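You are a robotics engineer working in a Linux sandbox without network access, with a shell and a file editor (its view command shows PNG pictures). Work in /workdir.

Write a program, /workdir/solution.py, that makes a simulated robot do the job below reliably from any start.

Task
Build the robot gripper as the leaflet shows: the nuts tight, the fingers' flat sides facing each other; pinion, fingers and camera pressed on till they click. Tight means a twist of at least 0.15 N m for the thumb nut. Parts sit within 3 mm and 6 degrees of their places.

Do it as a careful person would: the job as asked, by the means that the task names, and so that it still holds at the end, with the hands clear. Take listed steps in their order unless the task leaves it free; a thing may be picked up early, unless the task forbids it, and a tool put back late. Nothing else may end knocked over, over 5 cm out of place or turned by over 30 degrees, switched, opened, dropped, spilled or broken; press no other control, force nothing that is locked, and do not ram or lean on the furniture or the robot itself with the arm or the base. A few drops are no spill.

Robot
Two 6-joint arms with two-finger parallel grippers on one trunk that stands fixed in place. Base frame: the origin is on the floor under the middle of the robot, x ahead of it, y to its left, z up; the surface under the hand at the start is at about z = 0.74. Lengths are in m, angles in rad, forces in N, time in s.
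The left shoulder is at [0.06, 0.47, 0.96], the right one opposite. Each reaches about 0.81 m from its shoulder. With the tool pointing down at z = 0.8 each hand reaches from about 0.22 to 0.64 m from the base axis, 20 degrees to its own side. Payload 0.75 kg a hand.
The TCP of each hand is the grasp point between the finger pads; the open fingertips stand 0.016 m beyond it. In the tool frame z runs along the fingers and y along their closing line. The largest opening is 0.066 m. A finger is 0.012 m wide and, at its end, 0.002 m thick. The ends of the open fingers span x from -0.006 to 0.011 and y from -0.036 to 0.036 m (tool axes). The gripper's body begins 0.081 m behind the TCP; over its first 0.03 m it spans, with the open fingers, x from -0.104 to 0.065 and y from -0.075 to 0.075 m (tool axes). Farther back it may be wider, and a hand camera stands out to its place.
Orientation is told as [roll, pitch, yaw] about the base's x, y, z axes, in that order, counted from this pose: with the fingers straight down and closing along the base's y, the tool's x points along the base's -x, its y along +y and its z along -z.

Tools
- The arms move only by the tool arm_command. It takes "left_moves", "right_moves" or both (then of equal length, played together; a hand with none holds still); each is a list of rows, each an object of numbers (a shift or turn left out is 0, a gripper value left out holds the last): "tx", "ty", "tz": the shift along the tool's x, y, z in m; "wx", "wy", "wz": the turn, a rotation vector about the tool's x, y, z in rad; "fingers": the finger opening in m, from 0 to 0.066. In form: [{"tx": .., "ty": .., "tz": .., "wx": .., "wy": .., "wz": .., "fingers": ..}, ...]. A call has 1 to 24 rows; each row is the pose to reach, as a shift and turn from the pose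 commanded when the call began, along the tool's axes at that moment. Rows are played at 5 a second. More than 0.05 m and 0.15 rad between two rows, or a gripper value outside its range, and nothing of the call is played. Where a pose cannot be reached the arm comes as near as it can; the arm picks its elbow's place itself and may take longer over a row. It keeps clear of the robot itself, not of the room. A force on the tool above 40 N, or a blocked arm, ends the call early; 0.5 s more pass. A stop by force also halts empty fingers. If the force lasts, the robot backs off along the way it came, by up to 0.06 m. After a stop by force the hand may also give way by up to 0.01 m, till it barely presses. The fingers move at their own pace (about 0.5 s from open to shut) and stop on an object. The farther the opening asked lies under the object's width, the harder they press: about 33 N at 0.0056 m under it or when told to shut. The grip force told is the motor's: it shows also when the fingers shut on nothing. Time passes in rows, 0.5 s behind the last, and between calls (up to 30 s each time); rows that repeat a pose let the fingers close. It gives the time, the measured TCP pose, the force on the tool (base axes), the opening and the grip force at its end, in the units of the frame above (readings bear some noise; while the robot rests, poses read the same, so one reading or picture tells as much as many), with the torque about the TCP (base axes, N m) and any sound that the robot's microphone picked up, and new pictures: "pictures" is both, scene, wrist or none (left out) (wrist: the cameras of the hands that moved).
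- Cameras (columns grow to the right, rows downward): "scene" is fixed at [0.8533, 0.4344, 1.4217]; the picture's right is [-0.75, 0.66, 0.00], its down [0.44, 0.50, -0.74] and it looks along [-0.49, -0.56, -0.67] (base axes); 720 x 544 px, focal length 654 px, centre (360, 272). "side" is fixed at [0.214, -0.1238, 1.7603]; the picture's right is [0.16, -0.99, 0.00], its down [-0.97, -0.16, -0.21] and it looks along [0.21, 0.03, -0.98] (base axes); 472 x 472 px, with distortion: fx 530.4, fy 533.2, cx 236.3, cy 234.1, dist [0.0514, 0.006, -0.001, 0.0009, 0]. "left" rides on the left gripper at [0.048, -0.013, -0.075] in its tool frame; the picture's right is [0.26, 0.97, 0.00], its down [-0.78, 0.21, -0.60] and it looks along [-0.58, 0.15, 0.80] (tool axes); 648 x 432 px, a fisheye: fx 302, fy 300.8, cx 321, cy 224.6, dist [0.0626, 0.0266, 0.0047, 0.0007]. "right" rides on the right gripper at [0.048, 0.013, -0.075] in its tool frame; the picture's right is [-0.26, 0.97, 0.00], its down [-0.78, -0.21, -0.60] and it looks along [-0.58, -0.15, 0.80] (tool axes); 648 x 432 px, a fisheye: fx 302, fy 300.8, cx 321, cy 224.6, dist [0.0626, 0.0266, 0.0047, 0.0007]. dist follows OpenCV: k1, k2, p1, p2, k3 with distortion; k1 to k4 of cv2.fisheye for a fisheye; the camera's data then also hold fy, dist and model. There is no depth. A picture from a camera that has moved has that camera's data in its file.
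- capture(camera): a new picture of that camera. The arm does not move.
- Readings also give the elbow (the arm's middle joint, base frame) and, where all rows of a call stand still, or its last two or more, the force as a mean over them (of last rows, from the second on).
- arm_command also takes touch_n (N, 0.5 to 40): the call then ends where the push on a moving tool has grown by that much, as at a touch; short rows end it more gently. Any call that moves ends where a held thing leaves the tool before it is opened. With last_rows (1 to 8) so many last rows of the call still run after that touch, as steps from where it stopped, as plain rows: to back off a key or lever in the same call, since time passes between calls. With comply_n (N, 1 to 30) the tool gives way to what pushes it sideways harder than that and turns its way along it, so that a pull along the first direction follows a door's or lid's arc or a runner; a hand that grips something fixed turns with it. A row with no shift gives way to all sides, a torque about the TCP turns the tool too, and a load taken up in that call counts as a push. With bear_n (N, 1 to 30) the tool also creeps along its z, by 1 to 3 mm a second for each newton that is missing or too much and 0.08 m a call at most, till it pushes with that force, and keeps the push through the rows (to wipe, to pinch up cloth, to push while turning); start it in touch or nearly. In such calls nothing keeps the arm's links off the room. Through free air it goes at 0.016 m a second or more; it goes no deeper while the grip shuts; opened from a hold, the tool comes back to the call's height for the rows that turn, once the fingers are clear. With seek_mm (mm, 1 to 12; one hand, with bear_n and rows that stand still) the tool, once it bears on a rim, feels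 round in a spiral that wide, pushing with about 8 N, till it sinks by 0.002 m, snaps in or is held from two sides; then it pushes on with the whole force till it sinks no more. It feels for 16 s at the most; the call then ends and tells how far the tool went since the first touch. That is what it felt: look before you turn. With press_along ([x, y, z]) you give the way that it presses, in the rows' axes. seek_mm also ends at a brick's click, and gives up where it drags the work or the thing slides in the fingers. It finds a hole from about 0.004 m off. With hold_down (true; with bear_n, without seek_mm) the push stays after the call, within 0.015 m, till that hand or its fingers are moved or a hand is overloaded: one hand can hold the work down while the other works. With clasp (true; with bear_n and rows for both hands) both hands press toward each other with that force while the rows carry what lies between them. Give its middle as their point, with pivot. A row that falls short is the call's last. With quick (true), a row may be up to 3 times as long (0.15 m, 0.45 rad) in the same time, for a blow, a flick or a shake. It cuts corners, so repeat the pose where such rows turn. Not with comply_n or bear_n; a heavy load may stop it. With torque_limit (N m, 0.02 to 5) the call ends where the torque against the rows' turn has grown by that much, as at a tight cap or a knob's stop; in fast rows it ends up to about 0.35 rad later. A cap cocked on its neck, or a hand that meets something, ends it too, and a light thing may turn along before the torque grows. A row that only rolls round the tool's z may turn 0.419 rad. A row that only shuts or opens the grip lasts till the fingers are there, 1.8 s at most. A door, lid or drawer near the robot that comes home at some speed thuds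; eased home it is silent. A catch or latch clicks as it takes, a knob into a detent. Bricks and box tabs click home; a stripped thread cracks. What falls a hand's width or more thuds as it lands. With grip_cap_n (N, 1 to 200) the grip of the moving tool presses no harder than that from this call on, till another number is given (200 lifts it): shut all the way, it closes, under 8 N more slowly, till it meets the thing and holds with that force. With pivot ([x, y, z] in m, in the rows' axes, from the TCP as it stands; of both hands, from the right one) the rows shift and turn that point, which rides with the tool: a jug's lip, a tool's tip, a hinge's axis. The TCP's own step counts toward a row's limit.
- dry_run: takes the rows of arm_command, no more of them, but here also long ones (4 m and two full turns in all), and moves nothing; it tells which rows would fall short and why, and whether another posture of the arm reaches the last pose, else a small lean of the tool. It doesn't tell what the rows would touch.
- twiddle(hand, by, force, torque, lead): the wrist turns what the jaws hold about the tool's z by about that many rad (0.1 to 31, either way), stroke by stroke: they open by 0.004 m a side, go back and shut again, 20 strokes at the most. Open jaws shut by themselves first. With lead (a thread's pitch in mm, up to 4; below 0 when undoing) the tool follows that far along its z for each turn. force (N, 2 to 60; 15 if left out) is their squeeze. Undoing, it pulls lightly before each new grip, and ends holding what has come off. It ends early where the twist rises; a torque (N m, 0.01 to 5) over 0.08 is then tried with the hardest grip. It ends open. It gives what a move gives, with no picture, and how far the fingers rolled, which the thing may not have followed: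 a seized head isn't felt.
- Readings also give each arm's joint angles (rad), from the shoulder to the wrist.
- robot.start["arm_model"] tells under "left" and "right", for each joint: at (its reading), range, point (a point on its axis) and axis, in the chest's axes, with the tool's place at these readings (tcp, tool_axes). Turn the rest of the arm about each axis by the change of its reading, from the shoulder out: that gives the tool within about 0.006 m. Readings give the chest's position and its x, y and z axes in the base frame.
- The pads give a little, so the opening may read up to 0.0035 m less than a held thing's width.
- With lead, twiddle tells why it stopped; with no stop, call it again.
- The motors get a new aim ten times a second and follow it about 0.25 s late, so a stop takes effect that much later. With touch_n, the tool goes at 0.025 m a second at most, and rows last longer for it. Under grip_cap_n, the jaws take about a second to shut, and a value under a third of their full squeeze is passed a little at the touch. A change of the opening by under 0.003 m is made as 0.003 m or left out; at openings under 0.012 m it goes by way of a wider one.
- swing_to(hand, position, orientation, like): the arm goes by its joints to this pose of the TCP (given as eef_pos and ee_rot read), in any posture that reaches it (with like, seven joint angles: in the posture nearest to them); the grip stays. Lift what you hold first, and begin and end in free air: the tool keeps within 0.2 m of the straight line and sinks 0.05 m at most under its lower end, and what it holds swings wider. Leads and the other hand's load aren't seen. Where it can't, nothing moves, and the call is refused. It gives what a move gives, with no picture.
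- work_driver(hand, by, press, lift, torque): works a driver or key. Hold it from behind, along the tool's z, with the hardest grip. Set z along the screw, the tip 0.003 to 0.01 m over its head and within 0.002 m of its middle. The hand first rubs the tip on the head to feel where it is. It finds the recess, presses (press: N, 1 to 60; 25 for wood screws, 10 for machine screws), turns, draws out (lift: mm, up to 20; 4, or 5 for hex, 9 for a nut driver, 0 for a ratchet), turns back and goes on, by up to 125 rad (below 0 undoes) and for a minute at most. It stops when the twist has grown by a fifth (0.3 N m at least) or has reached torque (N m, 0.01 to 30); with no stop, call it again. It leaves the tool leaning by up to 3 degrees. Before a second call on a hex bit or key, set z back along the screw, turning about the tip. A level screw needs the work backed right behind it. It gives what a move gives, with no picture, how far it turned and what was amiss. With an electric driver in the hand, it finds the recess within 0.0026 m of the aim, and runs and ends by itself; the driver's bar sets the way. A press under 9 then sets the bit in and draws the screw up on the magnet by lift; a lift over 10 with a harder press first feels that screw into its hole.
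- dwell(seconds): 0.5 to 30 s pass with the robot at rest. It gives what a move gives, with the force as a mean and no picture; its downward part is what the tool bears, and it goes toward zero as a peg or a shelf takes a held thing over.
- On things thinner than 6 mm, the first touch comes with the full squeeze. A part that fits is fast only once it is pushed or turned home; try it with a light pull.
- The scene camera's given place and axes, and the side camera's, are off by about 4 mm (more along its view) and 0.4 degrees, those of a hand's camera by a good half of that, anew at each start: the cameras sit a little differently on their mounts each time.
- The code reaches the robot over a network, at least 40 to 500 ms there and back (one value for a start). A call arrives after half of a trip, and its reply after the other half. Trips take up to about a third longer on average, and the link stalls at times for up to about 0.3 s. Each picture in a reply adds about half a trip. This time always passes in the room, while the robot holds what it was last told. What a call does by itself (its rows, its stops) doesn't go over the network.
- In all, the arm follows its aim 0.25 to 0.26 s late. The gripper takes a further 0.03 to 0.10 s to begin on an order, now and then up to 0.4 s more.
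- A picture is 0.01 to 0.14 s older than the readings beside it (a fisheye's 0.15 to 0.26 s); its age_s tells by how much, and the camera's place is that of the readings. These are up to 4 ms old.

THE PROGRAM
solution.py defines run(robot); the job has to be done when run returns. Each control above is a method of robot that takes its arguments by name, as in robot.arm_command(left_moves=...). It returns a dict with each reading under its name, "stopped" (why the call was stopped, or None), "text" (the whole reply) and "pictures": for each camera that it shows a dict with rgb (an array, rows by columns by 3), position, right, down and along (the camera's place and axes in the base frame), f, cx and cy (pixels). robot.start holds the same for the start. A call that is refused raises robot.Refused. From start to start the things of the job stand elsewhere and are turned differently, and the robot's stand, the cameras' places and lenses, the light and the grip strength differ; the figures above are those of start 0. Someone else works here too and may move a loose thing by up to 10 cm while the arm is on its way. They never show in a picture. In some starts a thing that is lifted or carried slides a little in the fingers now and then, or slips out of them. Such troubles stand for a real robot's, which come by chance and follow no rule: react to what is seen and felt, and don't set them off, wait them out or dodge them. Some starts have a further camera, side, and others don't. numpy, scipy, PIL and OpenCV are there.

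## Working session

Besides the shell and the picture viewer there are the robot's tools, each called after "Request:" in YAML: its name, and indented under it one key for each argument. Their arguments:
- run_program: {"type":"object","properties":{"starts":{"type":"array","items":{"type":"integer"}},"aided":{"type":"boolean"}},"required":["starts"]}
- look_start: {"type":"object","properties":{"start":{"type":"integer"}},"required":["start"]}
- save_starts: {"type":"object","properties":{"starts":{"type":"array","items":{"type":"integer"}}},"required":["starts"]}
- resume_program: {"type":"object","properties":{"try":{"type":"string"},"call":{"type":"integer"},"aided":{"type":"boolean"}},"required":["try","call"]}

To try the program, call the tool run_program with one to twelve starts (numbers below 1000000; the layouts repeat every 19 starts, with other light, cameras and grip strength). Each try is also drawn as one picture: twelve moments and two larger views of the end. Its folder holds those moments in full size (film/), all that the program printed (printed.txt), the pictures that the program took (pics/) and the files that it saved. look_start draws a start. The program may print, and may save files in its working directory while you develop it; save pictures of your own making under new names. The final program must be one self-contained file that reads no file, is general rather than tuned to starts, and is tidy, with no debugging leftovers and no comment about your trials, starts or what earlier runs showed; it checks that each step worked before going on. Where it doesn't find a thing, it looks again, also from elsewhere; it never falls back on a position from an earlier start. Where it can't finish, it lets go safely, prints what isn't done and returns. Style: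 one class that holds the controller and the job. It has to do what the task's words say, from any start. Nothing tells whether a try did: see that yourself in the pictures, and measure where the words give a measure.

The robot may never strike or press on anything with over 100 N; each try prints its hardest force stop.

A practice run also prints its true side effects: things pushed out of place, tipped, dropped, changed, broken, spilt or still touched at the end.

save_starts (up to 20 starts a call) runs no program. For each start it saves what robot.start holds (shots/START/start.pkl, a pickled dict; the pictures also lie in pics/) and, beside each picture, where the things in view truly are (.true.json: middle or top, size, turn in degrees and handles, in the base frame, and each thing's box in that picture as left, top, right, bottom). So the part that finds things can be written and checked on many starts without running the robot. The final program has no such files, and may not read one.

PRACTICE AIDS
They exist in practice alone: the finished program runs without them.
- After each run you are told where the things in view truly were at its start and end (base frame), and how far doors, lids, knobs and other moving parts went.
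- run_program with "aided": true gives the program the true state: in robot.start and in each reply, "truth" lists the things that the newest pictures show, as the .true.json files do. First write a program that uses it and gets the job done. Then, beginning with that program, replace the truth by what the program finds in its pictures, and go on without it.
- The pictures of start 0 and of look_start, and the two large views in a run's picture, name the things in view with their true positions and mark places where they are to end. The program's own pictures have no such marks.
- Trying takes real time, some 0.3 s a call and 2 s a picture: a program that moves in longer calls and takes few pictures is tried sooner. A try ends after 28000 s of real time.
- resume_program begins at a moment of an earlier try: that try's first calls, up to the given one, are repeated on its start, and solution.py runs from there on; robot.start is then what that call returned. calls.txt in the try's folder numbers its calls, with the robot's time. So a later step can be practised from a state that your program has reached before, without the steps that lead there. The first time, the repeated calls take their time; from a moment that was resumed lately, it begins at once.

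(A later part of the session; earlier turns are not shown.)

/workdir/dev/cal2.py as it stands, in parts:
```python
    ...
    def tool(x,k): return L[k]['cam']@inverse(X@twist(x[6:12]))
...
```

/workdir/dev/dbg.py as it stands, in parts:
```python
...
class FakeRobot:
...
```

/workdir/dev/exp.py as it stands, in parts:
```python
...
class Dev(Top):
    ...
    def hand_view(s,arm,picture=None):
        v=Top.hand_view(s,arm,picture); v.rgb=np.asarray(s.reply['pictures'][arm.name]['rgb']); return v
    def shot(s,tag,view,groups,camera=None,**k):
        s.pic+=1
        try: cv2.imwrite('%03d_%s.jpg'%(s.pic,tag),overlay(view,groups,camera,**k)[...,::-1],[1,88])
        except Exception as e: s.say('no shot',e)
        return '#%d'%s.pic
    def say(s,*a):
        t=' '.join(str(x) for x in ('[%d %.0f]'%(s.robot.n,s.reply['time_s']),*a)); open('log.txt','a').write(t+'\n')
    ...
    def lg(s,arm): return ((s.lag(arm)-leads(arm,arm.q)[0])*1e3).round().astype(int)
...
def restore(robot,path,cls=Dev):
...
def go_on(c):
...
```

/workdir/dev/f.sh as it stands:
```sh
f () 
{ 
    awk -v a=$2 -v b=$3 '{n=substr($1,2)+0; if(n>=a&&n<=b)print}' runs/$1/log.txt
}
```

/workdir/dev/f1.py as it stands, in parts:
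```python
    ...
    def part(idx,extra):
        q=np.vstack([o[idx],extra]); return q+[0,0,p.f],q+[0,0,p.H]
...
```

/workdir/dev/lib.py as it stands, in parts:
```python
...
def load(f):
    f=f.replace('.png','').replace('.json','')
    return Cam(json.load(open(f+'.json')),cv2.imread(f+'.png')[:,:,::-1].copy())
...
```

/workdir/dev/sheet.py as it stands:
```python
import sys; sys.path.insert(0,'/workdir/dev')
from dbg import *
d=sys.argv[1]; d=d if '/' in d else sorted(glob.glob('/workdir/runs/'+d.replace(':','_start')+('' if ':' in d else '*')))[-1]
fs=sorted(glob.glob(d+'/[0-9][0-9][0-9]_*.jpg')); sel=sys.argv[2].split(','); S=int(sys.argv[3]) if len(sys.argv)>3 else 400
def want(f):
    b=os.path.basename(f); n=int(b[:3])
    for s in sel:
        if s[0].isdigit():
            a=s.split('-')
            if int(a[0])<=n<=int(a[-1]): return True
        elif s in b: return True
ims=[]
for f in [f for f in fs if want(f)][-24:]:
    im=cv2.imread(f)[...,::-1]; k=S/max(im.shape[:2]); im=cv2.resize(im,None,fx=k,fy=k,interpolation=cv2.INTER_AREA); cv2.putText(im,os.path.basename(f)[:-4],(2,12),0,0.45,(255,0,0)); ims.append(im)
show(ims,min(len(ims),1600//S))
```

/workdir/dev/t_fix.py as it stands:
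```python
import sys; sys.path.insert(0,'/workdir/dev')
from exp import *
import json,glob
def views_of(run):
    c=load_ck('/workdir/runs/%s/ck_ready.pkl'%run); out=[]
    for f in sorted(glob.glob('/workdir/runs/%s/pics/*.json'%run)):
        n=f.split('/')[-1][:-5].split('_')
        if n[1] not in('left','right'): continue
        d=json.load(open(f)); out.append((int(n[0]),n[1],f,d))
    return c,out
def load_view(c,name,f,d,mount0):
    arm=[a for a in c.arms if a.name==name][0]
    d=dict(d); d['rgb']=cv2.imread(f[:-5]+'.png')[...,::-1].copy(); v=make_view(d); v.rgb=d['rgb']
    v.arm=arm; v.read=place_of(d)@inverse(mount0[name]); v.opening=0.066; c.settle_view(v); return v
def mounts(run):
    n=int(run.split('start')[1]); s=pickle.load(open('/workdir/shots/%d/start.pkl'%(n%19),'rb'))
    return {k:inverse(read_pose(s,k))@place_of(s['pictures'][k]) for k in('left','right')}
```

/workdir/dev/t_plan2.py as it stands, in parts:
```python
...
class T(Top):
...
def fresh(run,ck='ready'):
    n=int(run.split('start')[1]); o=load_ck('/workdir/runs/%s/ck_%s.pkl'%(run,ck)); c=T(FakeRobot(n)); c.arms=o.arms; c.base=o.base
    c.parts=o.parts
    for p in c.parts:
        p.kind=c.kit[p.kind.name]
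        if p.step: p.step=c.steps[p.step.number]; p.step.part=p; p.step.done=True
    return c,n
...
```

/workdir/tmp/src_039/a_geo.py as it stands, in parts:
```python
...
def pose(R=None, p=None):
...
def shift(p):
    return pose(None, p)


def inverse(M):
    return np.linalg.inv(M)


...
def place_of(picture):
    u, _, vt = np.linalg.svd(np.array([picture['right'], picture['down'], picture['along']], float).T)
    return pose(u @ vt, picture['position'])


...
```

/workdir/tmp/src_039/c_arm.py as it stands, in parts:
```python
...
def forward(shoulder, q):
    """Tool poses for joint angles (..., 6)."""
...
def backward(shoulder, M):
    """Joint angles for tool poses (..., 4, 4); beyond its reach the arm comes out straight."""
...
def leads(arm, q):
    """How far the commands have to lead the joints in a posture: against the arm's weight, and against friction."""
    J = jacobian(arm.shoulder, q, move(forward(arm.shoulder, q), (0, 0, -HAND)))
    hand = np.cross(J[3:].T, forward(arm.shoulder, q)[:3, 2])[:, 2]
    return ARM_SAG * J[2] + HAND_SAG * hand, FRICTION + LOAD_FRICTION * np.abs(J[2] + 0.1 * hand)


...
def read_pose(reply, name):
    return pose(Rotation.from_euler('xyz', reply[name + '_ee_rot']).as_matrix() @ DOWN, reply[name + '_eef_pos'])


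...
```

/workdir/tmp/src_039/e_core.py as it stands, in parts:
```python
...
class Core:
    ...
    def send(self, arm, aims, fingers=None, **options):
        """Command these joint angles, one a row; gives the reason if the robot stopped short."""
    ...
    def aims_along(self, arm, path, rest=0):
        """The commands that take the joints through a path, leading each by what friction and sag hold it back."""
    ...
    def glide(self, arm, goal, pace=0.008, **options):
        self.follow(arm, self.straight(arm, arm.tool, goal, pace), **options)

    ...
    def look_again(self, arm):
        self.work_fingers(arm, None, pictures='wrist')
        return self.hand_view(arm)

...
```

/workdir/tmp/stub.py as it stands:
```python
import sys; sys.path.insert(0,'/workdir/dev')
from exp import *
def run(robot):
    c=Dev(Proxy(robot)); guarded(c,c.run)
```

```bash
cd /workdir; cat > /tmp/t20.py <<'E'
import sys; sys.path.insert(0,'/workdir/dev')
from t_plan2 import *
import json,glob
run='040_start65'
c,n=fresh(run,'done13'); arm=c.arms[0]
d0=json.load(open(f'runs/{run}/pics/000_right.json'))
r=FakeRobot(n).start
told=inverse(read_pose(r,'right'))@place_of(r['pictures']['right'])
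print(arm.zero.round(3), arm.shoulder)
for f in ('682','683','685'):
    d=json.load(open(f'runs/{run}/pics/{f}_right.json')); C=place_of(d); T=C@inverse(told); q=backward(arm.shoulder,T)
    print(f,T[:3,3].round(4),T[:3,2].round(2),q.round(2),'true',forward(arm.shoulder,q+arm.zero)[:3,3].round(4), 'leads',np.round(leads(arm,q+arm.zero),3))
p=[p for p in c.parts if p.kind.name=='pad' and not p.step][0]; print(p.pose.round(3))
E
python /tmp/t20.py 2>&1 | tail -20; . dev/f.sh; f 040_start50 600 612 | cut -c1-200
```

```text
[ 0.01  0.01 -0.   -0.06  0.06  0.01] [ 0.06 -0.47  0.96]
682 [ 0.6  -0.43  0.83] [ 0.06  0.06 -1.  ] [ 0.06 -0.62  0.99  0.06  1.13  2.15] true [ 0.59 -0.44  0.82] leads [[-0.   -0.02 -0.01 -0.    0.    0.  ]
 [ 0.    0.01  0.01  0.    0.    0.  ]]
683 [ 0.57 -0.46  0.82] [ 0.32  0.05 -0.95] [ 0.01 -0.84  1.47  0.07  0.61  0.26] true [ 0.56 -0.46  0.81] leads [[ 0.   -0.02 -0.01  0.   -0.    0.  ]
 [ 0.    0.01  0.01  0.    0.    0.  ]]
685 [ 0.61 -0.44  0.79] [-0.19  0.01 -0.98] [ 0.05 -0.25  0.4   0.02  1.61 -0.18] true [ 0.6  -0.45  0.79] leads [[-0.   -0.02 -0.01 -0.    0.    0.  ]
 [ 0.    0.02  0.01  0.    0.    0.  ]]
[[ 0.   -0.21 -0.98  0.6 ]
 [ 0.    0.98 -0.21 -0.45]
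 [ 1.   -0.    0.    0.75]
 [ 0.    0.    0.    1.  ]]
[600 1694]   hold sup 0.62 n 94 in 0.89 [ 0.1  0.1  0.7 -0.3  0.1  0. ] #242
[600 1694]   assembly sup 0.67 n 693 [-0.   0.1 -0.6 -0.3  0.  -0.2] #243
[600 1694]   slider -1 y 2 fill 211/377 sup 0.57 n 141 [0.2 2.4 0. ] [0.  0.3 0.3] #244
[600 1694] HOME [-0.1  0.   1.5] [ 0.5  0.4 -0.3] F [-2.5 -2.7 -1.3] False
[603 1698]   assembly sup 0.72 n 1196 [-0.1  0.1 -0.1 -0.1  0.1 -0.2] #245
[603 1698]   slider -1 y 3 fill 614/1010 sup 0.57 n 212 [-0.2  2.9  0. ] [-0.  -0.1 -0. ] #246
[603 1698]   slider 1 y -3 fill 571/930 sup 0.60 n 353 [ 0.  -2.7 -0.1] [ 0.1 -0.  -0.3] #247
[603 1698] PLACED pad sup 0.59 n 61 fill 0.79 [0.2 0.1 2.6] [-0.2  0.2 -0.5] #248
[603 1698] DONE 13 pad cpu 212 mem 247
[603 1698] ck done13 603
[604 1702] inspect pad 0.97 rival 0.73 tilt 0 [-153. -349.   11.] #249
[604 1702] open end 0.76 1
[604 1702] MOVE pad right final [30, 30] elbow [np.float64(1.79), np.float64(0.74)] w 18 [ 0.  0. 11.]
[605 1709] hover 0.88 [ 0.7 -1.5  0.8 -1.3  0.8  1. ] #250
[606 1710] down [ 0.1 -0.7 -0.6 -0.1 -0.1  0. ]
[608 1712] anchor right True [-1  0  1  3 -2 -1]
[608 1712] TROUBLE the right arm was stopped: stopped in row 1 (right hand): the force on the tool passed its limit at 40 N (the readings are from after the stop); the commanded pose is now the measur
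[611 1717] inspect pad 1.03 rival 0.00 tilt 0 [-148. -348.   11.] #251
[611 1717] open end 0.77 1
[611 1717] MOVE pad right final [30, 30] elbow [np.float64(1.77), np.float64(0.74)] w 18 [ 0.  0. 11.]
[612 1722] hover 0.87 [ 0.8  0.3  0.9 -1.4  0.7  1.4] #252
```

```bash
cd /workdir; cat > solution.py <<'E'
import sys; sys.path.insert(0,'/workdir/dev')
from exp import *
class D(Dev):
    def note(s,tag,*a):
        Dev.note(s,tag,*a)
        if tag=='hover':
            arm=s.arms[0]; part=a[2]
            def tell(t): s.say(t,'q',arm.q.round(3),'F',arm.force,'lag',s.lg(arm),s.reply['right_wrist_torque'])
            tell('at hover')
            v=s.look_again(arm); tell('again'); s.say(s.shot('again',v,[[(part.kind.shape,part.pose)]]))
            s.robot.capture(camera='scene'); s.robot.capture(camera='side')
            T=arm.tool.copy()
            for dx in (0.01,0.02,0.04):
                s.glide(arm,shift((-dx,0,0))@T,rest=2,pictures='wrist'); v=s.hand_view(arm); tell('in %g'%dx); s.say(s.shot('in',v,[[(part.kind.shape,part.pose)]]))
            s.glide(arm,shift((-0.12,0,0.1))@T,rest=1); tell('away')
            q=arm.q.copy(); q[0]=-0.35
            for e in (0.9,0.7,0.6,0.5,0.45,0.4,0.35,0.3,0.35,0.4,0.45,0.5,0.6,0.7):
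                for up in (0,-0.02):
                    g=q.copy(); g[1]=-0.3-e/2+up; g[2]=e; g[4]=np.pi/2-g[1]-g[2]-0.3
                    r=s.send(arm,s.aims_along(arm,[(arm.q+g)/2,g])); tell('e %.2f %s'%(e,(r or '')[:20]))
            raise SystemExit
def run(robot):
    c=restore(robot,'/workdir/runs/040_start65/ck_done13.pkl',D); go_on(c)
E
```

```text
(no output)
```

Request:
resume_program:
  try: "040_start65"
  call: 619

```text
start 65: the program ran to its end; ended at 1940 s after 38 calls; force stops 0; side effects: none; picture: runs/041_start65/film.png
truly, at the start (base frame, m): servo middle [0.418, 0.178, 0.776], turned -108.0 degrees; rack track middle [0.353, 0.242, 0.758], turned 87.0 degrees; rack middle [0.316, -0.068, 0.763], turned -39.0 degrees; keeper strip middle [0.506, 0.115, 0.764], turned -90.0 degrees; fingertip pad middle [0.482, -0.258, 0.761], turned 41.0 degrees; rack middle [0.508, -0.361, 0.763], turned -163.0 degrees; keeper strip middle [0.552, 0.115, 0.764], turned -90.0 degrees; fingertip pad middle [0.604, -0.446, 0.749], turned 103.0 degrees; pinion middle [0.404, 0.016, 0.758], turned -102.0 degrees; finger middle [0.433, -0.255, 0.782], turned -90.0 degrees; finger middle [0.433, -0.31, 0.782], turned -90.0 degrees; thumb nut middle [0.356, -0.192, 0.758], turned 46.0 degrees; thumb nut middle [0.532, -0.055, 0.758], turned -99.0 degrees; thumb nut middle [0.536, -0.104, 0.758], turned 51.0 degrees; thumb nut middle [0.388, -0.361, 0.758], turned 80.0 degrees; wrist camera middle [0.466, 0.301, 0.751], turned 32.0 degrees
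truly, at the end (base frame, m): servo middle [0.464, -0.11, 0.782], turned -91.0 degrees; rack track middle [0.465, -0.099, 0.8], turned 90.0 degrees; rack middle [0.469, -0.107, 0.811], turned 90.0 degrees; keeper strip middle [0.487, -0.099, 0.809], turned 90.0 degrees; fingertip pad middle [0.464, -0.124, 0.874], turned -90.0 degrees; rack middle [0.461, -0.087, 0.811], turned -90.0 degrees; keeper strip middle [0.442, -0.098, 0.809], turned -90.0 degrees; fingertip pad middle [0.604, -0.446, 0.749], turned 103.0 degrees; pinion middle [0.465, -0.099, 0.809], turned -104.0 degrees; finger middle [0.465, -0.128, 0.848], turned 90.0 degrees; finger middle [0.465, -0.066, 0.848], turned -90.0 degrees; thumb nut middle [0.487, -0.161, 0.819], turned 57.0 degrees; thumb nut middle [0.442, -0.161, 0.819], turned -118.0 degrees; thumb nut middle [0.487, -0.037, 0.819], turned -163.0 degrees; thumb nut middle [0.442, -0.037, 0.819], turned 155.0 degrees; wrist camera middle [0.466, 0.301, 0.751], turned 32.0 degrees
done 14 troubles 0 calls 657 time 1940
```

```bash
cd /workdir; cp tmp/stub.py solution.py; cut -c1-200 runs/041_start65/log.txt; ls runs/041_start65 runs/041_start65/pics
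```

```text
[620 1880] inspect pad 0.94 rival 0.67 tilt 90 [ 139. -346.   -1.] #276
[621 1885] inspect pad 0.97 rival 0.85 tilt 90 [ 137. -346.   -1.] #277
[621 1885] open end -0.51 2
[621 1885] MOVE pad right down [15, 54] elbow [np.float64(0.51), np.float64(1.26)] w 12 [ 0.  0. 11.]
[622 1892] hover 0.26 [ 0.2 -1.1 -0.2  5.9 -1.6 -1.9] #278
[622 1892] at hover q [ 0.05 -0.23  0.4  -0.05  1.67 -0.16] F [-17.2  -0.6   0.8] lag [  2  25 -34   0  14  -7] [0.08, -0.19, -0.05]
[623 1894] again q [ 0.05 -0.23  0.39 -0.05  1.67 -0.16] F [-16.4  -1.1   0.8] lag [  2  24 -25  -1  13  -7] [0.08, -0.19, -0.02]
[623 1894] #279
[626 1896] in 0.01 q [ 0.05 -0.31  0.54 -0.05  1.59 -0.16] F [20.9  1.1 -3.4] lag [  3 -12  -2   1   2   1] [-0.08, 0.22, 0.07]
[626 1896] #280
[627 1898] in 0.02 q [ 0.05 -0.36  0.65 -0.05  1.54 -0.16] F [19.6  1.2 -3.1] lag [  3 -15   4   4  -2   4] [-0.05, 0.2, 0.04]
[627 1898] #281
[628 1900] in 0.04 q [ 0.05 -0.45  0.84 -0.04  1.45 -0.15] F [16.2  0.9 -3.1] lag [  3 -16   2   1   0   2] [-0.07, 0.21, 0.04]
[628 1900] #282
[629 1905] away q [ 0.06 -0.88  1.26 -0.04  1.45 -0.14] F [10.4  0.8 -2.5] lag [  5 -15   7   2   5   2] [0.01, -0.22, 0.0]
[630 1907] e 0.90  q [-0.36 -0.74  0.89 -0.04  1.12 -0.14] F [-10.5   4.1  -1.3] lag [ 4  8 -1  4 -7  2] [0.0, 0.16, 0.04]
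[631 1908] e 0.90  q [-0.35 -0.77  0.9  -0.04  1.14 -0.14] F [13.9 -4.9 -1. ] lag [  5 -15   8   1   5   1] [-0.13, -0.14, -0.02]
[632 1909] e 0.70  q [-0.35 -0.65  0.71 -0.04  1.22 -0.14] F [-13.5   5.1  -2.2] lag [  3  19 -19  -2  10   1] [-0.13, -0.13, 0.0]
[633 1911] e 0.70  q [-0.35 -0.67  0.7  -0.04  1.24 -0.14] F [ 2.7 -1.4 -4.3] lag [  3 -17 -10  -2   4   1] [-0.04, -0.23, 0.03]
[634 1912] e 0.60  q [-0.35 -0.6   0.62 -0.04  1.26 -0.14] F [-13.5   4.8  -3.1] lag [  2  21 -24  -1  15  -1] [-0.05, -0.19, 0.02]
[635 1913] e 0.60  q [-0.35 -0.62  0.6  -0.04  1.29 -0.14] F [ 0.5 -1.2 -4.8] lag [  3 -18  -6  -2   1   1] [-0.13, -0.15, -0.04]
[636 1914] e 0.50  q [-0.35 -0.55  0.51 -0.04  1.31 -0.14] F [-15.2   6.4  -4. ] lag [  2  21 -21  -2   9   6] [-0.12, -0.18, 0.01]
[637 1916] e 0.50  q [-0.35 -0.57  0.5  -0.04  1.34 -0.14] F [ 7.7 -2.8 -2.4] lag [  2 -16  -6  -2   7   7] [-0.1, -0.17, -0.03]
[638 1917] e 0.45  q [-0.35 -0.54  0.47 -0.04  1.34 -0.14] F [-16.3   5.6  -2.6] lag [  1  28 -29  -2  14   6] [-0.05, 0.0, -0.01]
[639 1918] e 0.45  q [-0.35 -0.55  0.45 -0.04  1.37 -0.14] F [11.5 -4.2 -0.8] lag [  1 -15  -7  -2   3   7] [0.0, -0.13, 0.0]
[640 1919] e 0.40  q [-0.35 -0.51  0.43 -0.04  1.36 -0.14] F [-15.1   5.4  -3.4] lag [  1  31 -35  -2  15   5] [-0.02, -0.06, -0.01]
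[641 1921] e 0.40  q [-0.35 -0.53  0.41 -0.04  1.39 -0.14] F [-2.4  1.6 -4.7] lag [  1  -7 -18  -1   5   6] [-0.09, -0.17, -0.01]
[642 1922] e 0.35  q [-0.35 -0.49  0.39 -0.04  1.38 -0.14] F [-16.4   6.3  -3.2] lag [  1  34 -45  -1  22  -2] [-0.05, -0.18, 0.01]
[643 1923] e 0.35  q [-0.35 -0.5   0.35 -0.04  1.41 -0.14] F [19.6 -7.8  2.8] lag [  1  -9 -12  -1  14  -1] [-0.05, 0.18, -0.02]
[644 1924] e 0.30  q [-0.35 -0.46  0.32 -0.04  1.41 -0.14] F [-15.9   5.8  -3.6] lag [  1  22 -23  -4  16   2] [-0.09, -0.18, 0.02]
[645 1926] e 0.30  q [-0.35 -0.47  0.29 -0.05  1.44 -0.14] F [ 6.7 -3.  -2.5] lag [  1 -20  -1   2   4   3] [-0.04, -0.14, 0.03]
[646 1927] e 0.35  q [-0.35 -0.47  0.34 -0.04  1.4  -0.14] F [19.8 -6.9  2.5] lag [  1 -21  19   0  -9   4] [-0.04, 0.21, 0.0]
[647 1928] e 0.35  q [-0.35 -0.5   0.37 -0.04  1.4  -0.14] F [20.1 -7.2  2.6] lag [  1  -8 -13  -1  15   3] [0.13, 0.15, -0.01]
[648 1929] e 0.40  q [-0.35 -0.5   0.41 -0.04  1.36 -0.14] F [ 5.7 -3.   3.1] lag [ 1 13 -2  3  2  4] [0.05, 0.18, 0.03]
[649 1930] e 0.40  q [-0.35 -0.52  0.39 -0.04  1.4  -0.14] F [-0.7 -0.7 -5.1] lag [  1 -18   2   5  -3   3] [-0.02, -0.15, 0.02]
[650 1932] e 0.45  q [-0.35 -0.53  0.46 -0.04  1.33 -0.14] F [20.5 -7.7  2.1] lag [  1 -11  -6   4   8   4] [0.07, 0.18, 0.06]
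[651 1933] e 0.45  q [-0.35 -0.55  0.46 -0.04  1.36 -0.14] F [ 6.3 -2.2 -3.2] lag [  1 -11 -16   4  14   4] [-0.05, -0.17, 0.01]
[652 1934] e 0.50  q [-0.35 -0.55  0.52 -0.04  1.31 -0.14] F [15.5 -6.5  1.7] lag [ 1 -5 -9  5  7  2] [0.07, 0.21, -0.01]
[653 1935] e 0.50  q [-0.35 -0.57  0.5  -0.04  1.34 -0.14] F [ 1.9 -1.3 -4.2] lag [  0 -19  -6   5   1   2] [-0.09, -0.18, -0.02]
[654 1937] e 0.60  q [-0.35 -0.61  0.61 -0.04  1.26 -0.14] F [17.8 -7.4  1.6] lag [ 0 -9 -7  4  9  3] [0.09, 0.17, -0.01]
[655 1938] e 0.60  q [-0.35 -0.62  0.6  -0.04  1.29 -0.14] F [ 1.7 -0.1 -3.5] lag [  0 -18 -11   4   5   5] [-0.09, -0.21, 0.02]
[656 1939] e 0.70  q [-0.35 -0.65  0.7  -0.04  1.22 -0.14] F [16.7 -6.4  1.7] lag [  1 -14   3   5   0  -2] [0.12, 0.15, 0.01]
[657 1940] e 0.70  q [-0.35 -0.67  0.7  -0.04  1.24 -0.14] F [ 1.8 -2.2 -4.8] lag [  1 -19  -6   6   3  -5] [-0.07, -0.13, -0.03]
runs/041_start65:
276_inspect.jpg
277_inspect.jpg
278_hover.jpg
279_again.jpg
280_in.jpg
281_in.jpg
282_in.jpg
calls.log
calls.txt
film
film.png
log.txt
pics
printed.txt
solution.py

runs/041_start65/pics:
682_right.json
682_right.png
683_right.json
683_right.png
684_right.json
684_right.png
686_right.json
686_right.png
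687_right.json
687_right.png
688_scene.json
688_scene.png
689_side.json
689_side.png
690_right.json
690_right.png
691_right.json
691_right.png
692_right.json
692_right.png
```

```bash
cd /workdir; python dev/sheet.py 041:65 277-282 420; cp tmp/a.png tmp/b.png; python - <<'E'
import cv2,numpy as np
a=cv2.imread('/workdir/runs/041_start65/pics/688_scene.png'); b=cv2.imread('/workdir/runs/041_start65/pics/689_side.png')
b=cv2.resize(b,(544,544)); cv2.imwrite('/workdir/tmp/a.png',np.hstack([a,b]))
E
```

```text
(no output)
```

View /workdir/tmp/b.png

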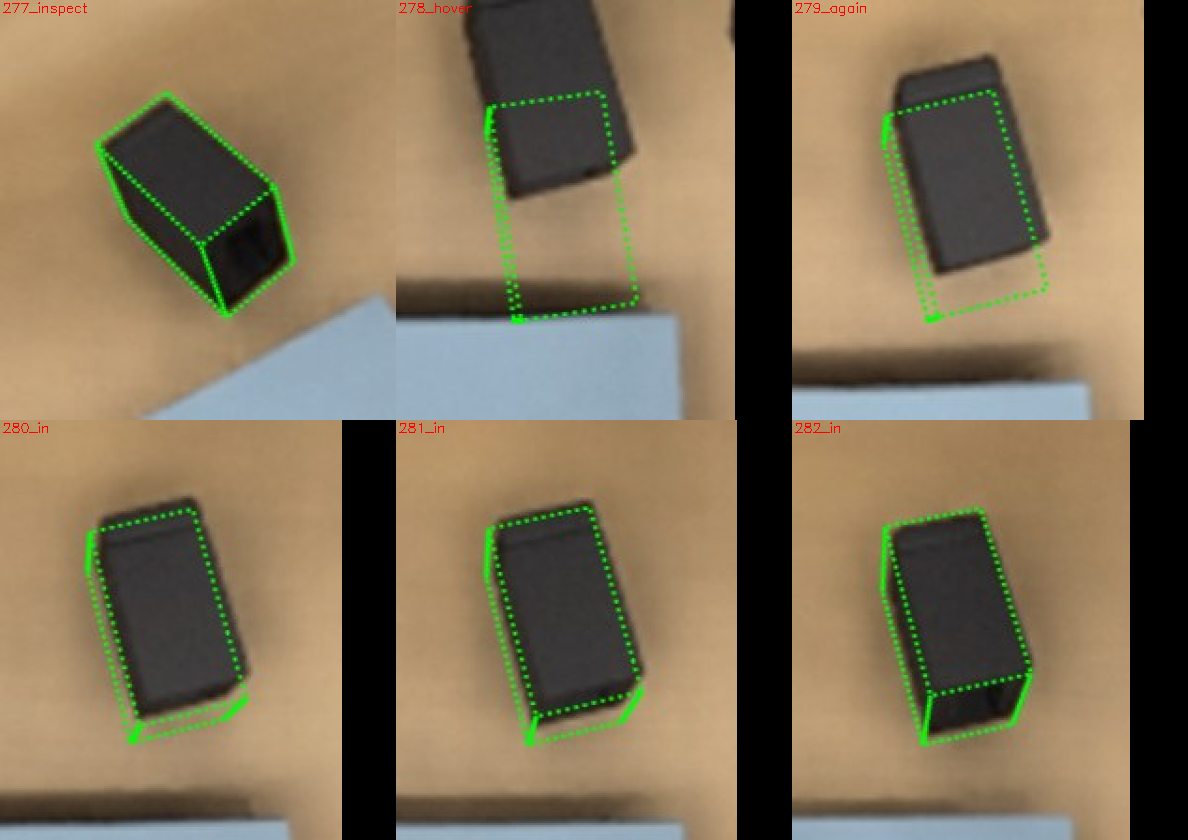

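View /workdir/tmp/a.png

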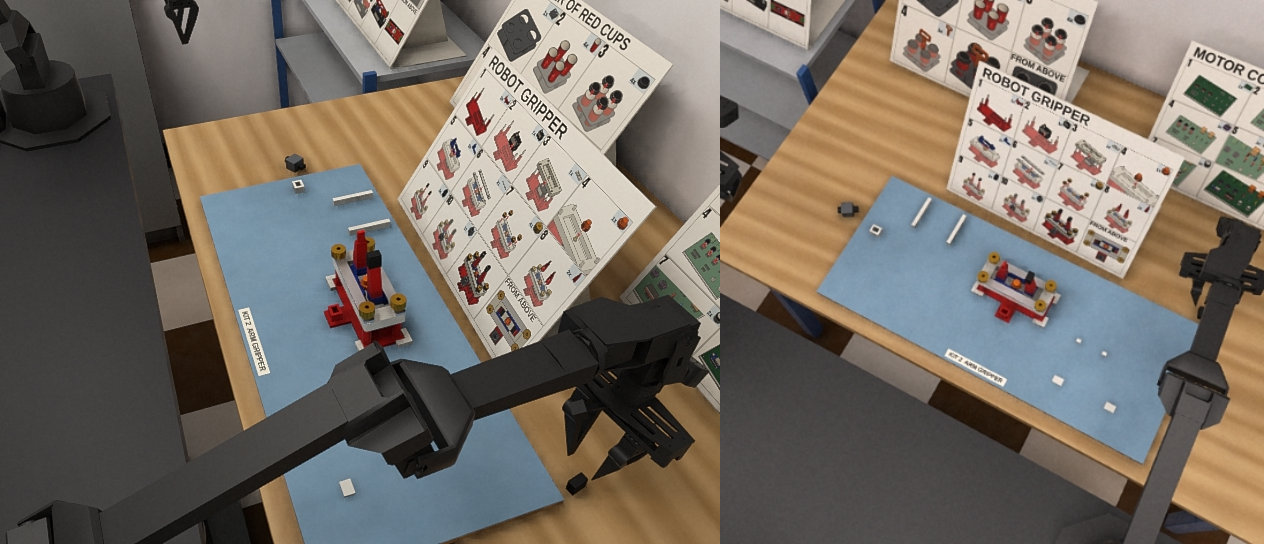

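```bash
cd /workdir; python dev/sheet.py 040:50 249-252 320; cp tmp/a.png tmp/b.png; ls runs/040_start50/pics | awk -F_ '$1>=660 && $1<=690' | grep png | tr '\n' ' '; grep -A3 "^60[5-9] " runs/040_start50/calls.log | cut -c1-300 | head
```

```text
662_right.png 665_right.png 666_right.png 667_right.png 673_right.png 674_right.png 677_right.png 680_right.png 681_right.png 682_right.png 683_right.png 684_right.png 688_right.png 605 1708.7 arm_command 
606 1710.5 arm_command 
607 1711.4 arm_command ['stops so far: 1, the hardest at 40 N', 'stopped in row 1 (right hand): the force on the tool passed its limit at 40 N (the readings are from after the stop); the commanded pose is now the measured one']
608 1712.2 swing_to ['stops so far: 1, the hardest at 40 N']
609 1713.2 arm_command ['stops so far: 1, the hardest at 40 N']
610 1714.7 arm_command ['stops so far: 1, the hardest at 40 N']
611 1716.8 arm_command ['stops so far: 1, the hardest at 40 N']
612 1722.0 arm_command ['stops so far: 1, the hardest at 40 N']
```

View /workdir/tmp/b.png

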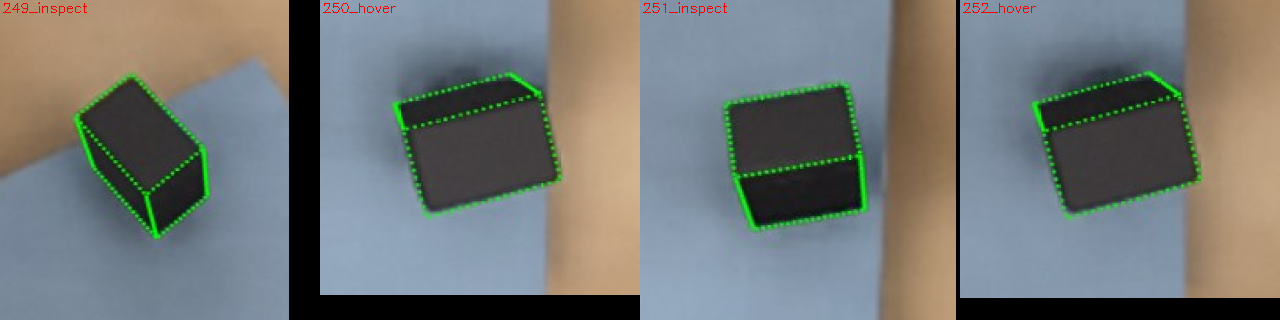

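```bash
cd /workdir; . dev/f.sh; f 040_start74 560 760 | grep -v "assembly\|slider" | cut -c1-150 | head -150
```

```text
[561 1750] PLACED finger sup 0.59 n 271 fill 0.60 [ 0.4  0.5 -0.9] [ 1.2 -1.6 -1.3] #225
[561 1750] DONE 12 finger cpu 193 mem 248
[561 1750] ck done12 561
[562 1756] inspect pad 1.00 rival 0.70 tilt 90 [-135. -200.    6.] #226
[564 1764] inspect pad 1.01 rival 0.67 tilt 90 [-135. -200.    6.] #227
[569 1782] open end 0.26 6
[569 1782] MOVE pad right final [53, 38] elbow [np.float64(1.9), np.float64(1.14)] w 18 [ 0.  3. 11.]
[570 1791] hover 1.00 [-0.3  0.4  2.6 -1.1 -0.5  0.7] #228
[571 1793] down [-0.3  0.8 -0.  -0.4 -0.2  0.1]
[572 1794] shut right [-0.1  0.   0.  -0.1 -0.1 -0.3] open 16.8 of 18.0 24.1
[573 1796]   hold sup 0.79 n 79 in 0.84 [-0.3 -0.4 -0.8  0.3 -0.1 -0.1] #229
[573 1796] ck held13 573
[575 1806]   hold sup 0.67 n 96 in 0.81 [ 0.2 -0.2 -1.2  0.4 -0.   0. ] #230
[576 1810]   hold sup 0.71 n 96 in 0.82 [ 0.2 -0.3 -1.2 -0.  -0.1  0.1] #233
[576 1810] TRY pad 1 [-0.8  0.7] aim [0. 0.] z 8.5 [0.1 0.2 0. ] enc 906.0 Fz 2.7 bias [ 0.6 -0.4  0.3] 
[577 1814]   hold sup 0.70 n 86 in 0.82 [-0.1 -0.1 -0.8  0.3 -0.  -0.1] #236
[577 1814] TRY pad 2 [ 2.  -1.2] aim [0. 0.] z 2.9 [ 0.4 -0.4 -0.4] enc 899.9 Fz 9.5 bias [-0.8 -1.1  0.3] 
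[578 1818]   hold sup 0.71 n 89 in 0.86 [ 0.2  0.1  0.8 -0.1 -0.1  0.1] #239
[578 1818] TRY pad 3 [-1.2 -0.3] aim [0. 0.] z -0.6 [0.2 0.  0.2] enc 900.3 Fz 7.1 bias [-0.5 -1.3  0.3] 
[579 1822]   hold sup 0.76 n 71 in 0.85 [-0.2  0.2  0.7  0.2 -0.  -0.1] #242
[579 1822] TRY pad 4 [ 0.1 -1. ] aim [0. 0.] z -0.7 [0.2 0.1 0.2] enc 900.1 Fz 7.5 bias [-0.5 -1.4  0.3] 
[580 1826]   hold sup 0.73 n 83 in 0.87 [ 0.   0.1  0.4  0.1 -0.1  0. ] #245
[580 1826] TRY pad 5 [-0.2 -0.2] aim [0.  0.2] z -0.7 [0.3 0.1 0.1] enc 900.0 Fz 7.5 bias [-0.4 -1.5  0.3] 
[581 1830]   hold sup 0.70 n 77 in 0.86 [-0.1  0.1  0.5  0.  -0.  -0.1] #248
[581 1830] TRY pad 6 [-0.2 -0.7] aim [0.2 0.2] z -0.7 [ 0.3  0.3 -0.2] enc 900.3 Fz 7.7 bias [-0.2 -1.6  0.3] 
[582 1834]   hold sup 0.73 n 82 in 0.86 [ 0.   0.2  0.8 -0.  -0.  -0. ] #251
[582 1834] TRY pad 7 [-1.2 -0.9] aim [0.2 0.5] z -0.6 [-0.1  0.4  0.1] enc 900.2 Fz 7.0 bias [ 0.2 -1.5  0.3] 
[583 1839]   hold sup 0.73 n 72 in 0.86 [-0.2  0.2  0.6 -0.  -0.1 -0.1] #254
[583 1839] TRY pad 8 [-0.2 -1. ] aim [0.2 0.5] z -0.7 [-0.   0.1 -0.4] enc 900.3 Fz 6.2 bias [ 0.5 -1.2  0.3] 
[584 1843]   hold sup 0.74 n 82 in 0.85 [-0.   0.1  0.7 -0.   0.   0. ] #257
[584 1843] TRY pad 9 [ 0.4 -0.3] aim [0.2 0.5] z -0.5 [ 0.2 -0.1  0. ] enc 900.3 Fz 7.6 bias [ 0.4 -1.3  0.3] 
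[585 1847]   hold sup 0.68 n 79 in 0.87 [-0.1  0.1  0.6 -0.1 -0.  -0. ] #260
[585 1847] TRY pad 10 [-0.5  0.1] aim [0.  0.5] z -0.6 [ 0.2  0.  -0.3] enc 900.1 Fz 9.4 bias [ 0.4 -1.5  0.3] 
[586 1851]   hold sup 0.72 n 77 in 0.86 [-0.1  0.1  0.6 -0.   0.   0.1] #263
[586 1851] TRY pad 11 [-0.1 -2.5] aim [0.2 0.5] z -0.5 [ 0.1 -0.1 -0. ] enc 900.2 Fz 7.8 bias [ 0.5 -1.4  0.3] 
[587 1856]   hold sup 0.72 n 77 in 0.86 [-0.1  0.2  0.7  0.   0.   0. ] #266
[587 1856] TRY pad 12 [0.5 1. ] aim [0.2 0.5] z -0.6 [-0.1 -0.2 -0.1] enc 900.4 Fz 6.0 bias [ 0.6 -1.5  0.3] 
[588 1860]   hold sup 0.72 n 76 in 0.86 [-0.1  0.2  0.6  0.1 -0.  -0.1] #269
[588 1860] TRY pad 13 [ 0.1 -0.1] aim [0.2 0.5] z -0.6 [-0.2  0.  -0. ] enc 900.2 Fz 7.1 bias [ 0.6 -1.4  0.3] 
[589 1864]   hold sup 0.75 n 74 in 0.84 [-0.1  0.3  0.   0.3  0.1  0.1] #272
[589 1864] TRY pad 14 [0.6 0.3] aim [0.  0.8] z 0.7 [ 0.  -0.1 -0.1] enc 901.5 Fz 8.7 bias [ 0.2 -1.4  0.3] 
[590 1868]   hold sup 0.75 n 80 in 0.86 [-0.1 -0.   0.1 -0.2  0.1  0.1] #275
[590 1868] TRY pad 15 [0.5 1. ] aim [-0.2  0.8] z 0.5 [ 0.3 -0.3 -0. ] enc 901.6 Fz 8.7 bias [ 0.2 -1.3  0.3] 
[591 1872]   hold sup 0.71 n 86 in 0.85 [-0.   0.1  0.   0.2  0.1  0. ] #278
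[591 1872] TRY pad 16 [-0.3  0.4] aim [-0.5  0.8] z 0.6 [-0.3 -0.3 -0. ] enc 901.7 Fz 7.7 bias [ 0.1 -1.3  0.3] 
[592 1876]   hold sup 0.68 n 89 in 0.84 [ 0.   0.   0.1  0.  -0.   0. ] #281
[592 1876] TRY pad 17 [0.9 0.3] aim [-0.8  0.8] z 0.5 [ 0.2  0.3 -0.4] enc 901.3 Fz 10.9 bias [-0.5 -1.1  0.3] 
[593 1880]   hold sup 0.70 n 88 in 0.85 [ 0.   0.   0.2  0.  -0.   0.1] #284
[593 1880] TRY pad 18 [-1.3  0.3] aim [-0.8  0.8] z 0.5 [-0.2 -0.1  0.2] enc 901.6 Fz 9.0 bias [-0.1 -1.1  0.3] 
[594 1884]   hold sup 0.74 n 84 in 0.85 [-0.  -0.   0.2 -0.1  0.   0.1] #287
[594 1884] TRY pad 19 [-1.9  0.9] aim [-0.5  1. ] z 0.6 [0.1 0.  0.2] enc 901.6 Fz 9.4 bias [ 0.3 -0.8  0.3] 
[595 1888]   hold sup 0.73 n 64 in 0.86 [-0.2 -0.1  0.  -0.2 -0.  -0.1] #290
[595 1888] TRY pad 20 [0.2 2. ] aim [-0.5  1. ] z 0.7 [ 0.1 -0.1  0. ] enc 901.7 Fz 8.7 bias [ 0.1 -1.2  0.3] 
[595 1888] TROUBLE the pad does not go on
[601 1904] inspect pad 1.00 rival 0.66 tilt 0 [  19. -301.   11.] #293
[601 1904] open end 0.56 1
[601 1904] MOVE pad right final [15, 15] elbow [np.float64(1.17), np.float64(0.73)] w 18 [ 0.  0. 11.]
[602 1908] hover 0.95 [ 0.3  0.3  0.7  0.9  0.3 -2.3] #294
[603 1911] down [-1.3 -0.2 -0.4  0.1 -0.1 -0.1]
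[604 1912] shut right [-0.7  0.4  0.6 -0.2 -0.1 -0. ] open 16.8 of 18.0 23.8
[605 1914]   hold sup 0.64 n 104 in 0.83 [ 0.1  0.5 -1.6  0.4  0.5  0.4] #295
[605 1914] ck held13 605
[606 1919]   hold sup 0.65 n 113 in 0.88 [-0.1 -0.2  0.4 -1.3  0.2  0.3] #296
[607 1922]   hold sup 0.66 n 112 in 0.87 [-0.   0.   0.6 -0.3  0.2  0.3] #299
[607 1922] TRY pad 1 [-1.4  0. ] aim [0. 0.] z 7.3 [-0.4 -0.1  0. ] enc 906.9 Fz 3.8 bias [0.8 0.  1.3] 
[608 1926]   hold sup 0.63 n 112 in 0.87 [-0.   0.1  0.5  0.1  0.2  0.1] #302
[608 1926] TRY pad 2 [-0.4  0.6] aim [0. 0.] z -5.5 [0.4 0.7 0.2] enc 894.1 Fz 3.7 bias [ 1.3 -0.4  1.3] 
[610 1931] SINK left 0.5 F [-3.4 -4.6  7.3] [ 2 19 11  2 -4 -1] 
[611 1933] PRESS 12 dz -0.3 F [-5.8 -6.4  8.5] 
[612 1934] PRESS 22 dz -0.4 F [-2.8 -3.2 17.9] 
[613 1936] PRESS 22 dz -0.6 F [ 4.2  3.6 21.1] 
[614 1937]   hold sup 0.62 n 122 in 0.88 [ 0.2  0.2  1.1  0.2  0.2 -0.4] #305
[614 1937] HOME [-0.6  0.3  0.1] [0.5 0.8 0.3] F [7.  6.9 2.2] False
[617 1943] PLACED pad sup 0.63 n 60 fill 0.81 [0.1 0.1 2. ] [-0.   0.3 -0.3] #311
[620 1958] down [0.5 1.5 1.8 0.  0.1 0.3]
[622 1962] down [-0.9 -0.6  0.3  0.1 -0.1 -0.1]
[626 1968] NUDGE right 13.6 ahead 0.5 open 18.0 
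[630 1978] down [ 1.2  0.1  0.1  0.1  0.1 -0.1]
[632 1981] NUDGE right 6.8 ahead -0.1 open 18.0 
[634 1984] DONE 13 pad cpu 236 mem 248
[634 1984] ck done13 634
[635 1990] inspect pad 1.01 rival 0.00 tilt 0 [ -95. -201.   11.] #323
[635 1990] open end -1.15 1
[635 1990] MOVE pad right down [23, 33] elbow [np.float64(1.4), np.float64(1.6)] w 18 [ 0.  0. 11.]
[636 1998] hover 0.81 [ 0.5  0.2 -1.3  0.2 -0.4  0.6] #324
[637 2000] down [-0.2 -1.2 -0.7  0.2 -0.1  0.1]
[638 2001] shut right [ 0.  -0.3  0.9  0.1  0.1  0. ] open 16.8 of 18.0 23.9
[639 2003]   hold sup 0.58 n 76 in 0.85 [-0.2 -0.6 -0.8  0.5  0.1 -0.2] #325
[640 2009]   hold sup 0.50 n 74 in 0.79 [ 0.2 -0.1 -0.4  0.4 -0.2 -0.2] #326
[644 2018] inspect pad 1.01 rival 0.61 tilt 90 [ -15. -297.    6.] #327
[645 2022] inspect pad 1.02 rival 0.73 tilt 90 [ -15. -297.    6.] #328
[648 2035] open end -0.47 5
[648 2035] MOVE pad right final [53, 38] elbow [np.float64(1.51), np.float64(0.91)] w 18 [ 0.  3. 11.]
[650 2048] hover 0.95 [-0.3 -0.1  2.5 -0.8  0.3  1.3] #329
[651 2050] down [-0.3 -0.3  2.   0.3 -0.1 -0.1]
[653 2054] down [-0.4  1.1 -0.3 -0.1 -0.3  0.1]
[654 2055] shut right [-0.3  1.1  0.4 -0.2 -0.3  0. ] open 16.8 of 18.0 24.4
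[655 2057]   hold sup 0.76 n 81 in 0.82 [-0.3 -0.2 -0.9  0.3 -0.1 -0.1] #330
[655 2057] ck held14 655
[657 2065]   hold sup 0.68 n 98 in 0.77 [ 0.2 -0.3 -1.1  0.1 -0.1 -0. ] #331
[658 2069]   hold sup 0.65 n 98 in 0.77 [ 0.2 -0.2 -1.2  0.  -0.1  0. ] #334
[658 2069] TRY pad 1 [-2.5 -1.5] aim [0. 0.] z 3.4 [-0.4  0.3 -0.1] enc 900.8 Fz 2.0 bias [2.  1.2 4.4] 
[659 2073]   hold sup 0.70 n 94 in 0.75 [ 0.1 -0.2 -1.   0.   0.   0. ] #337
[659 2073] TRY pad 2 [0.5 2. ] aim [0. 0.] z 2.8 [ 0.8 -0.5 -0.3] enc 900.0 Fz 6.8 bias [ 1.4 -0.1  4.4] 
[660 2077]   hold sup 0.72 n 84 in 0.77 [-0.   0.3  0.8  0.4 -0.1  0. ] #340
[660 2077] TRY pad 3 [-0.8 -1.1] aim [0. 0.] z -0.4 [-0.3  0.2  0.3] enc 900.1 Fz 5.1 bias [1.7 0.1 4.4] 
[661 2081]   hold sup 0.71 n 82 in 0.76 [-0.1  0.3  1.   0.  -0.1 -0. ] #343
[661 2081] TRY pad 4 [ 1.5 -0.2] aim [0. 0.] z -0.4 [ 0.  -0.2 -0.2] enc 899.9 Fz 4.4 bias [1.1 0.1 4.4] 
[662 2085]   hold sup 0.71 n 79 in 0.76 [-0.1  0.2  0.9  0.  -0.1 -0.1] #346
[662 2085] TRY pad 5 [-0.6  0.8] aim [0. 0.] z -0.5 [-0.   0.3  0.3] enc 899.9 Fz 5.3 bias [ 1.3 -0.3  4.4] 
[663 2089]   hold sup 0.73 n 79 in 0.76 [-0.1  0.2  1.  -0.1 -0.1 -0. ] #349
[663 2089] TRY pad 6 [0.3 0.5] aim [0. 0.] z -0.5 [ 0.2  0.1 -0.2] enc 900.0 Fz 4.0 bias [ 1.3 -0.4  4.4] 
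[664 2093]   hold sup 0.70 n 79 in 0.74 [-0.1  0.2  0.9 -0.  -0.1 -0. ] #352
[664 2093] TRY pad 7 [ 0.3 -0.6] aim [ 0.  -0.2] z -0.6 [-0.1 -0.   0.3] enc 899.9 Fz 5.1 bias [ 1.3 -0.5  4.4] 
[665 2097]   hold sup 0.73 n 79 in 0.76 [-0.1  0.2  1.  -0.  -0.   0. ] #355
[665 2097] TRY pad 8 [-0.3 -0.3] aim [-0.2  0. ] z -0.4 [ 0.2 -0.1  0. ] enc 899.9 Fz 5.0 bias [ 1.3 -0.3  4.4] 
[666 2101]   hold sup 0.74 n 78 in 0.75 [-0.1  0.3  1.   0.1 -0.  -0. ] #358
[666 2101] TRY pad 9 [0.2 0.9] aim [0.2 0.2] z -0.6 [-0.1  0.1 -0.1] enc 899.9 Fz 3.9 bias [ 1.3 -0.5  4.4] 
[667 2105]   hold sup 0.72 n 78 in 0.76 [-0.1  0.2  1.   0.  -0.  -0. ] #361
[667 2105] TRY pad 10 [0.  0.4] aim [0. 0.] z -0.3 [ 0.1 -0.2  0.1] enc 899.9 Fz 4.8 bias [ 1.2 -0.6  4.4] 
[668 2109]   hold sup 0.73 n 78 in 0.75 [-0.1  0.2  0.9 -0.1 -0.   0. ] #364
[668 2109] TRY pad 11 [-0.  -1.1] aim [ 0.5 -0.2] z -0.5 [-0.   0.6  0.3] enc 899.8 Fz 5.4 bias [ 1.5 -0.5  4.4] 
[669 2114]   hold sup 0.71 n 79 in 0.77 [-0.1  0.3  1.   0.  -0.   0. ] #367
[669 2114] TRY pad 12 [-0.6 -0.3] aim [-0.8  0. ] z -0.3 [ 0.  -0.4 -0.1] enc 899.8 Fz 4.9 bias [ 1.4 -0.4  4.4] 
[670 2118]   hold sup 0.74 n 79 in 0.75 [-0.1  0.2  1.1 -0.1 -0.   0. ] #370
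[670 2118] TRY pad 13 [0.4 0.8] aim [0.8 0. ] z -0.5 [0.  0.2 0.1] enc 899.9 Fz 4.7 bias [ 1.5 -0.7  4.4] 
[671 2122]   hold sup 0.70 n 78 in 0.76 [-0.1  0.3  1.   0.2 -0.1 -0. ] #373
[671 2122] TRY pad 14 [ 1.4 -0.3] aim [ 0.8 -0.2] z -0.4 [-0.1  0.  -0.3] enc 899.9 Fz 6.9 bias [ 1.2 -0.7  4.4] 
[672 2126]   hold sup 0.72 n 77 in 0.78 [-0.1  0.2  1.1 -0.1 -0.1 -0. ] #376
[672 2126] TRY pad 15 [ 0.7 -0.1] aim [ 0.5 -0.2] z -0.4 [0.1 0.  0. ] enc 900.1 Fz 5.7 bias [ 1.2 -0.9  4.4] 
[673 2130]   hold sup 0.69 n 76 in 0.77 [-0.1  0.2  0.8  0.  -0.  -0.1] #379
[673 2130] TRY pad 16 [-1.7 -0.4] aim [-1.   0.2] z -0.7 [-0.1  0.4 -0.1] enc 899.8 Fz 4.2 bias [ 1.4 -0.7  4.4] 
[674 2134]   hold sup 0.71 n 77 in 0.77 [-0.1  0.2  1.1 -0.1 -0.1  0. ] #382
[674 2134] TRY pad 17 [-0.1 -0.8] aim [-0.8  0.2] z -0.3 [-0.  -0.1 -0.1] enc 900.1 Fz 4.3 bias [ 1.2 -0.4  4.4] 
[675 2138]   hold sup 0.75 n 75 in 0.78 [-0.1  0.2  0.9  0.1 -0.   0. ] #385
[675 2138] TRY pad 18 [-1.5  0.5] aim [-0.8  0.2] z -0.5 [0.1 0.  0.1] enc 899.9 Fz 4.5 bias [ 1.5 -0.5  4.4] 
[676 2142]   hold sup 0.74 n 75 in 0.78 [-0.1  0.2  0.9  0.  -0.1 -0. ] #388
[676 2142] TRY pad 19 [-0.8 -0.3] aim [-0.8  0.2] z -0.4 [ 0.  -0.2 -0.1] enc 899.9 Fz 6.6 bias [ 1.4 -0.4  4.4] 
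[677 2146]   hold sup 0.75 n 75 in 0.78 [-0.1  0.2  0.8  0.  -0.   0.1] #391
[677 2146] TRY pad 20 [-1.4  0.8] aim [-0.5  0.5] z -0.4 [-0.2 -0.2  0.2] enc 900.1 Fz 5.5 bias [ 1.7 -0.5  4.4] 
[677 2146] TROUBLE the pad does not go on
[683 2163] inspect pad 1.01 rival 0.74 tilt 0 [ -14. -299.   11.] #394
[683 2163] open end -1.16 1
[683 2163] MOVE pad right down [22, 33] elbow [np.float64(1.42), np.float64(1.6)] w 18 [ 0.  0. 11.]
[684 2171] hover 0.82 [ 0.7  0.3 -1.3  0.2 -0.4  0.4] #395
[685 2173] down [ 0.4 -1.1 -0.9  0.1 -0.2 -0.2]
[686 2175] shut right [ 0.1 -1.1  0.4  0.2 -0.  -0.2] open 16.8 of 18.0 23.8
[687 2177]   hold sup 0.56 n 73 in 0.85 [-0.1 -0.4 -0.6  0.1  0.  -0.1] #396
[688 2182]   hold sup 0.57 n 71 in 0.82 [ 0.4 -0.  -0.3 -0.1 -0.2 -0. ] #397
[692 2190] inspect pad 1.02 rival 0.60 tilt 90 [ -16. -297.    6.] #398
```

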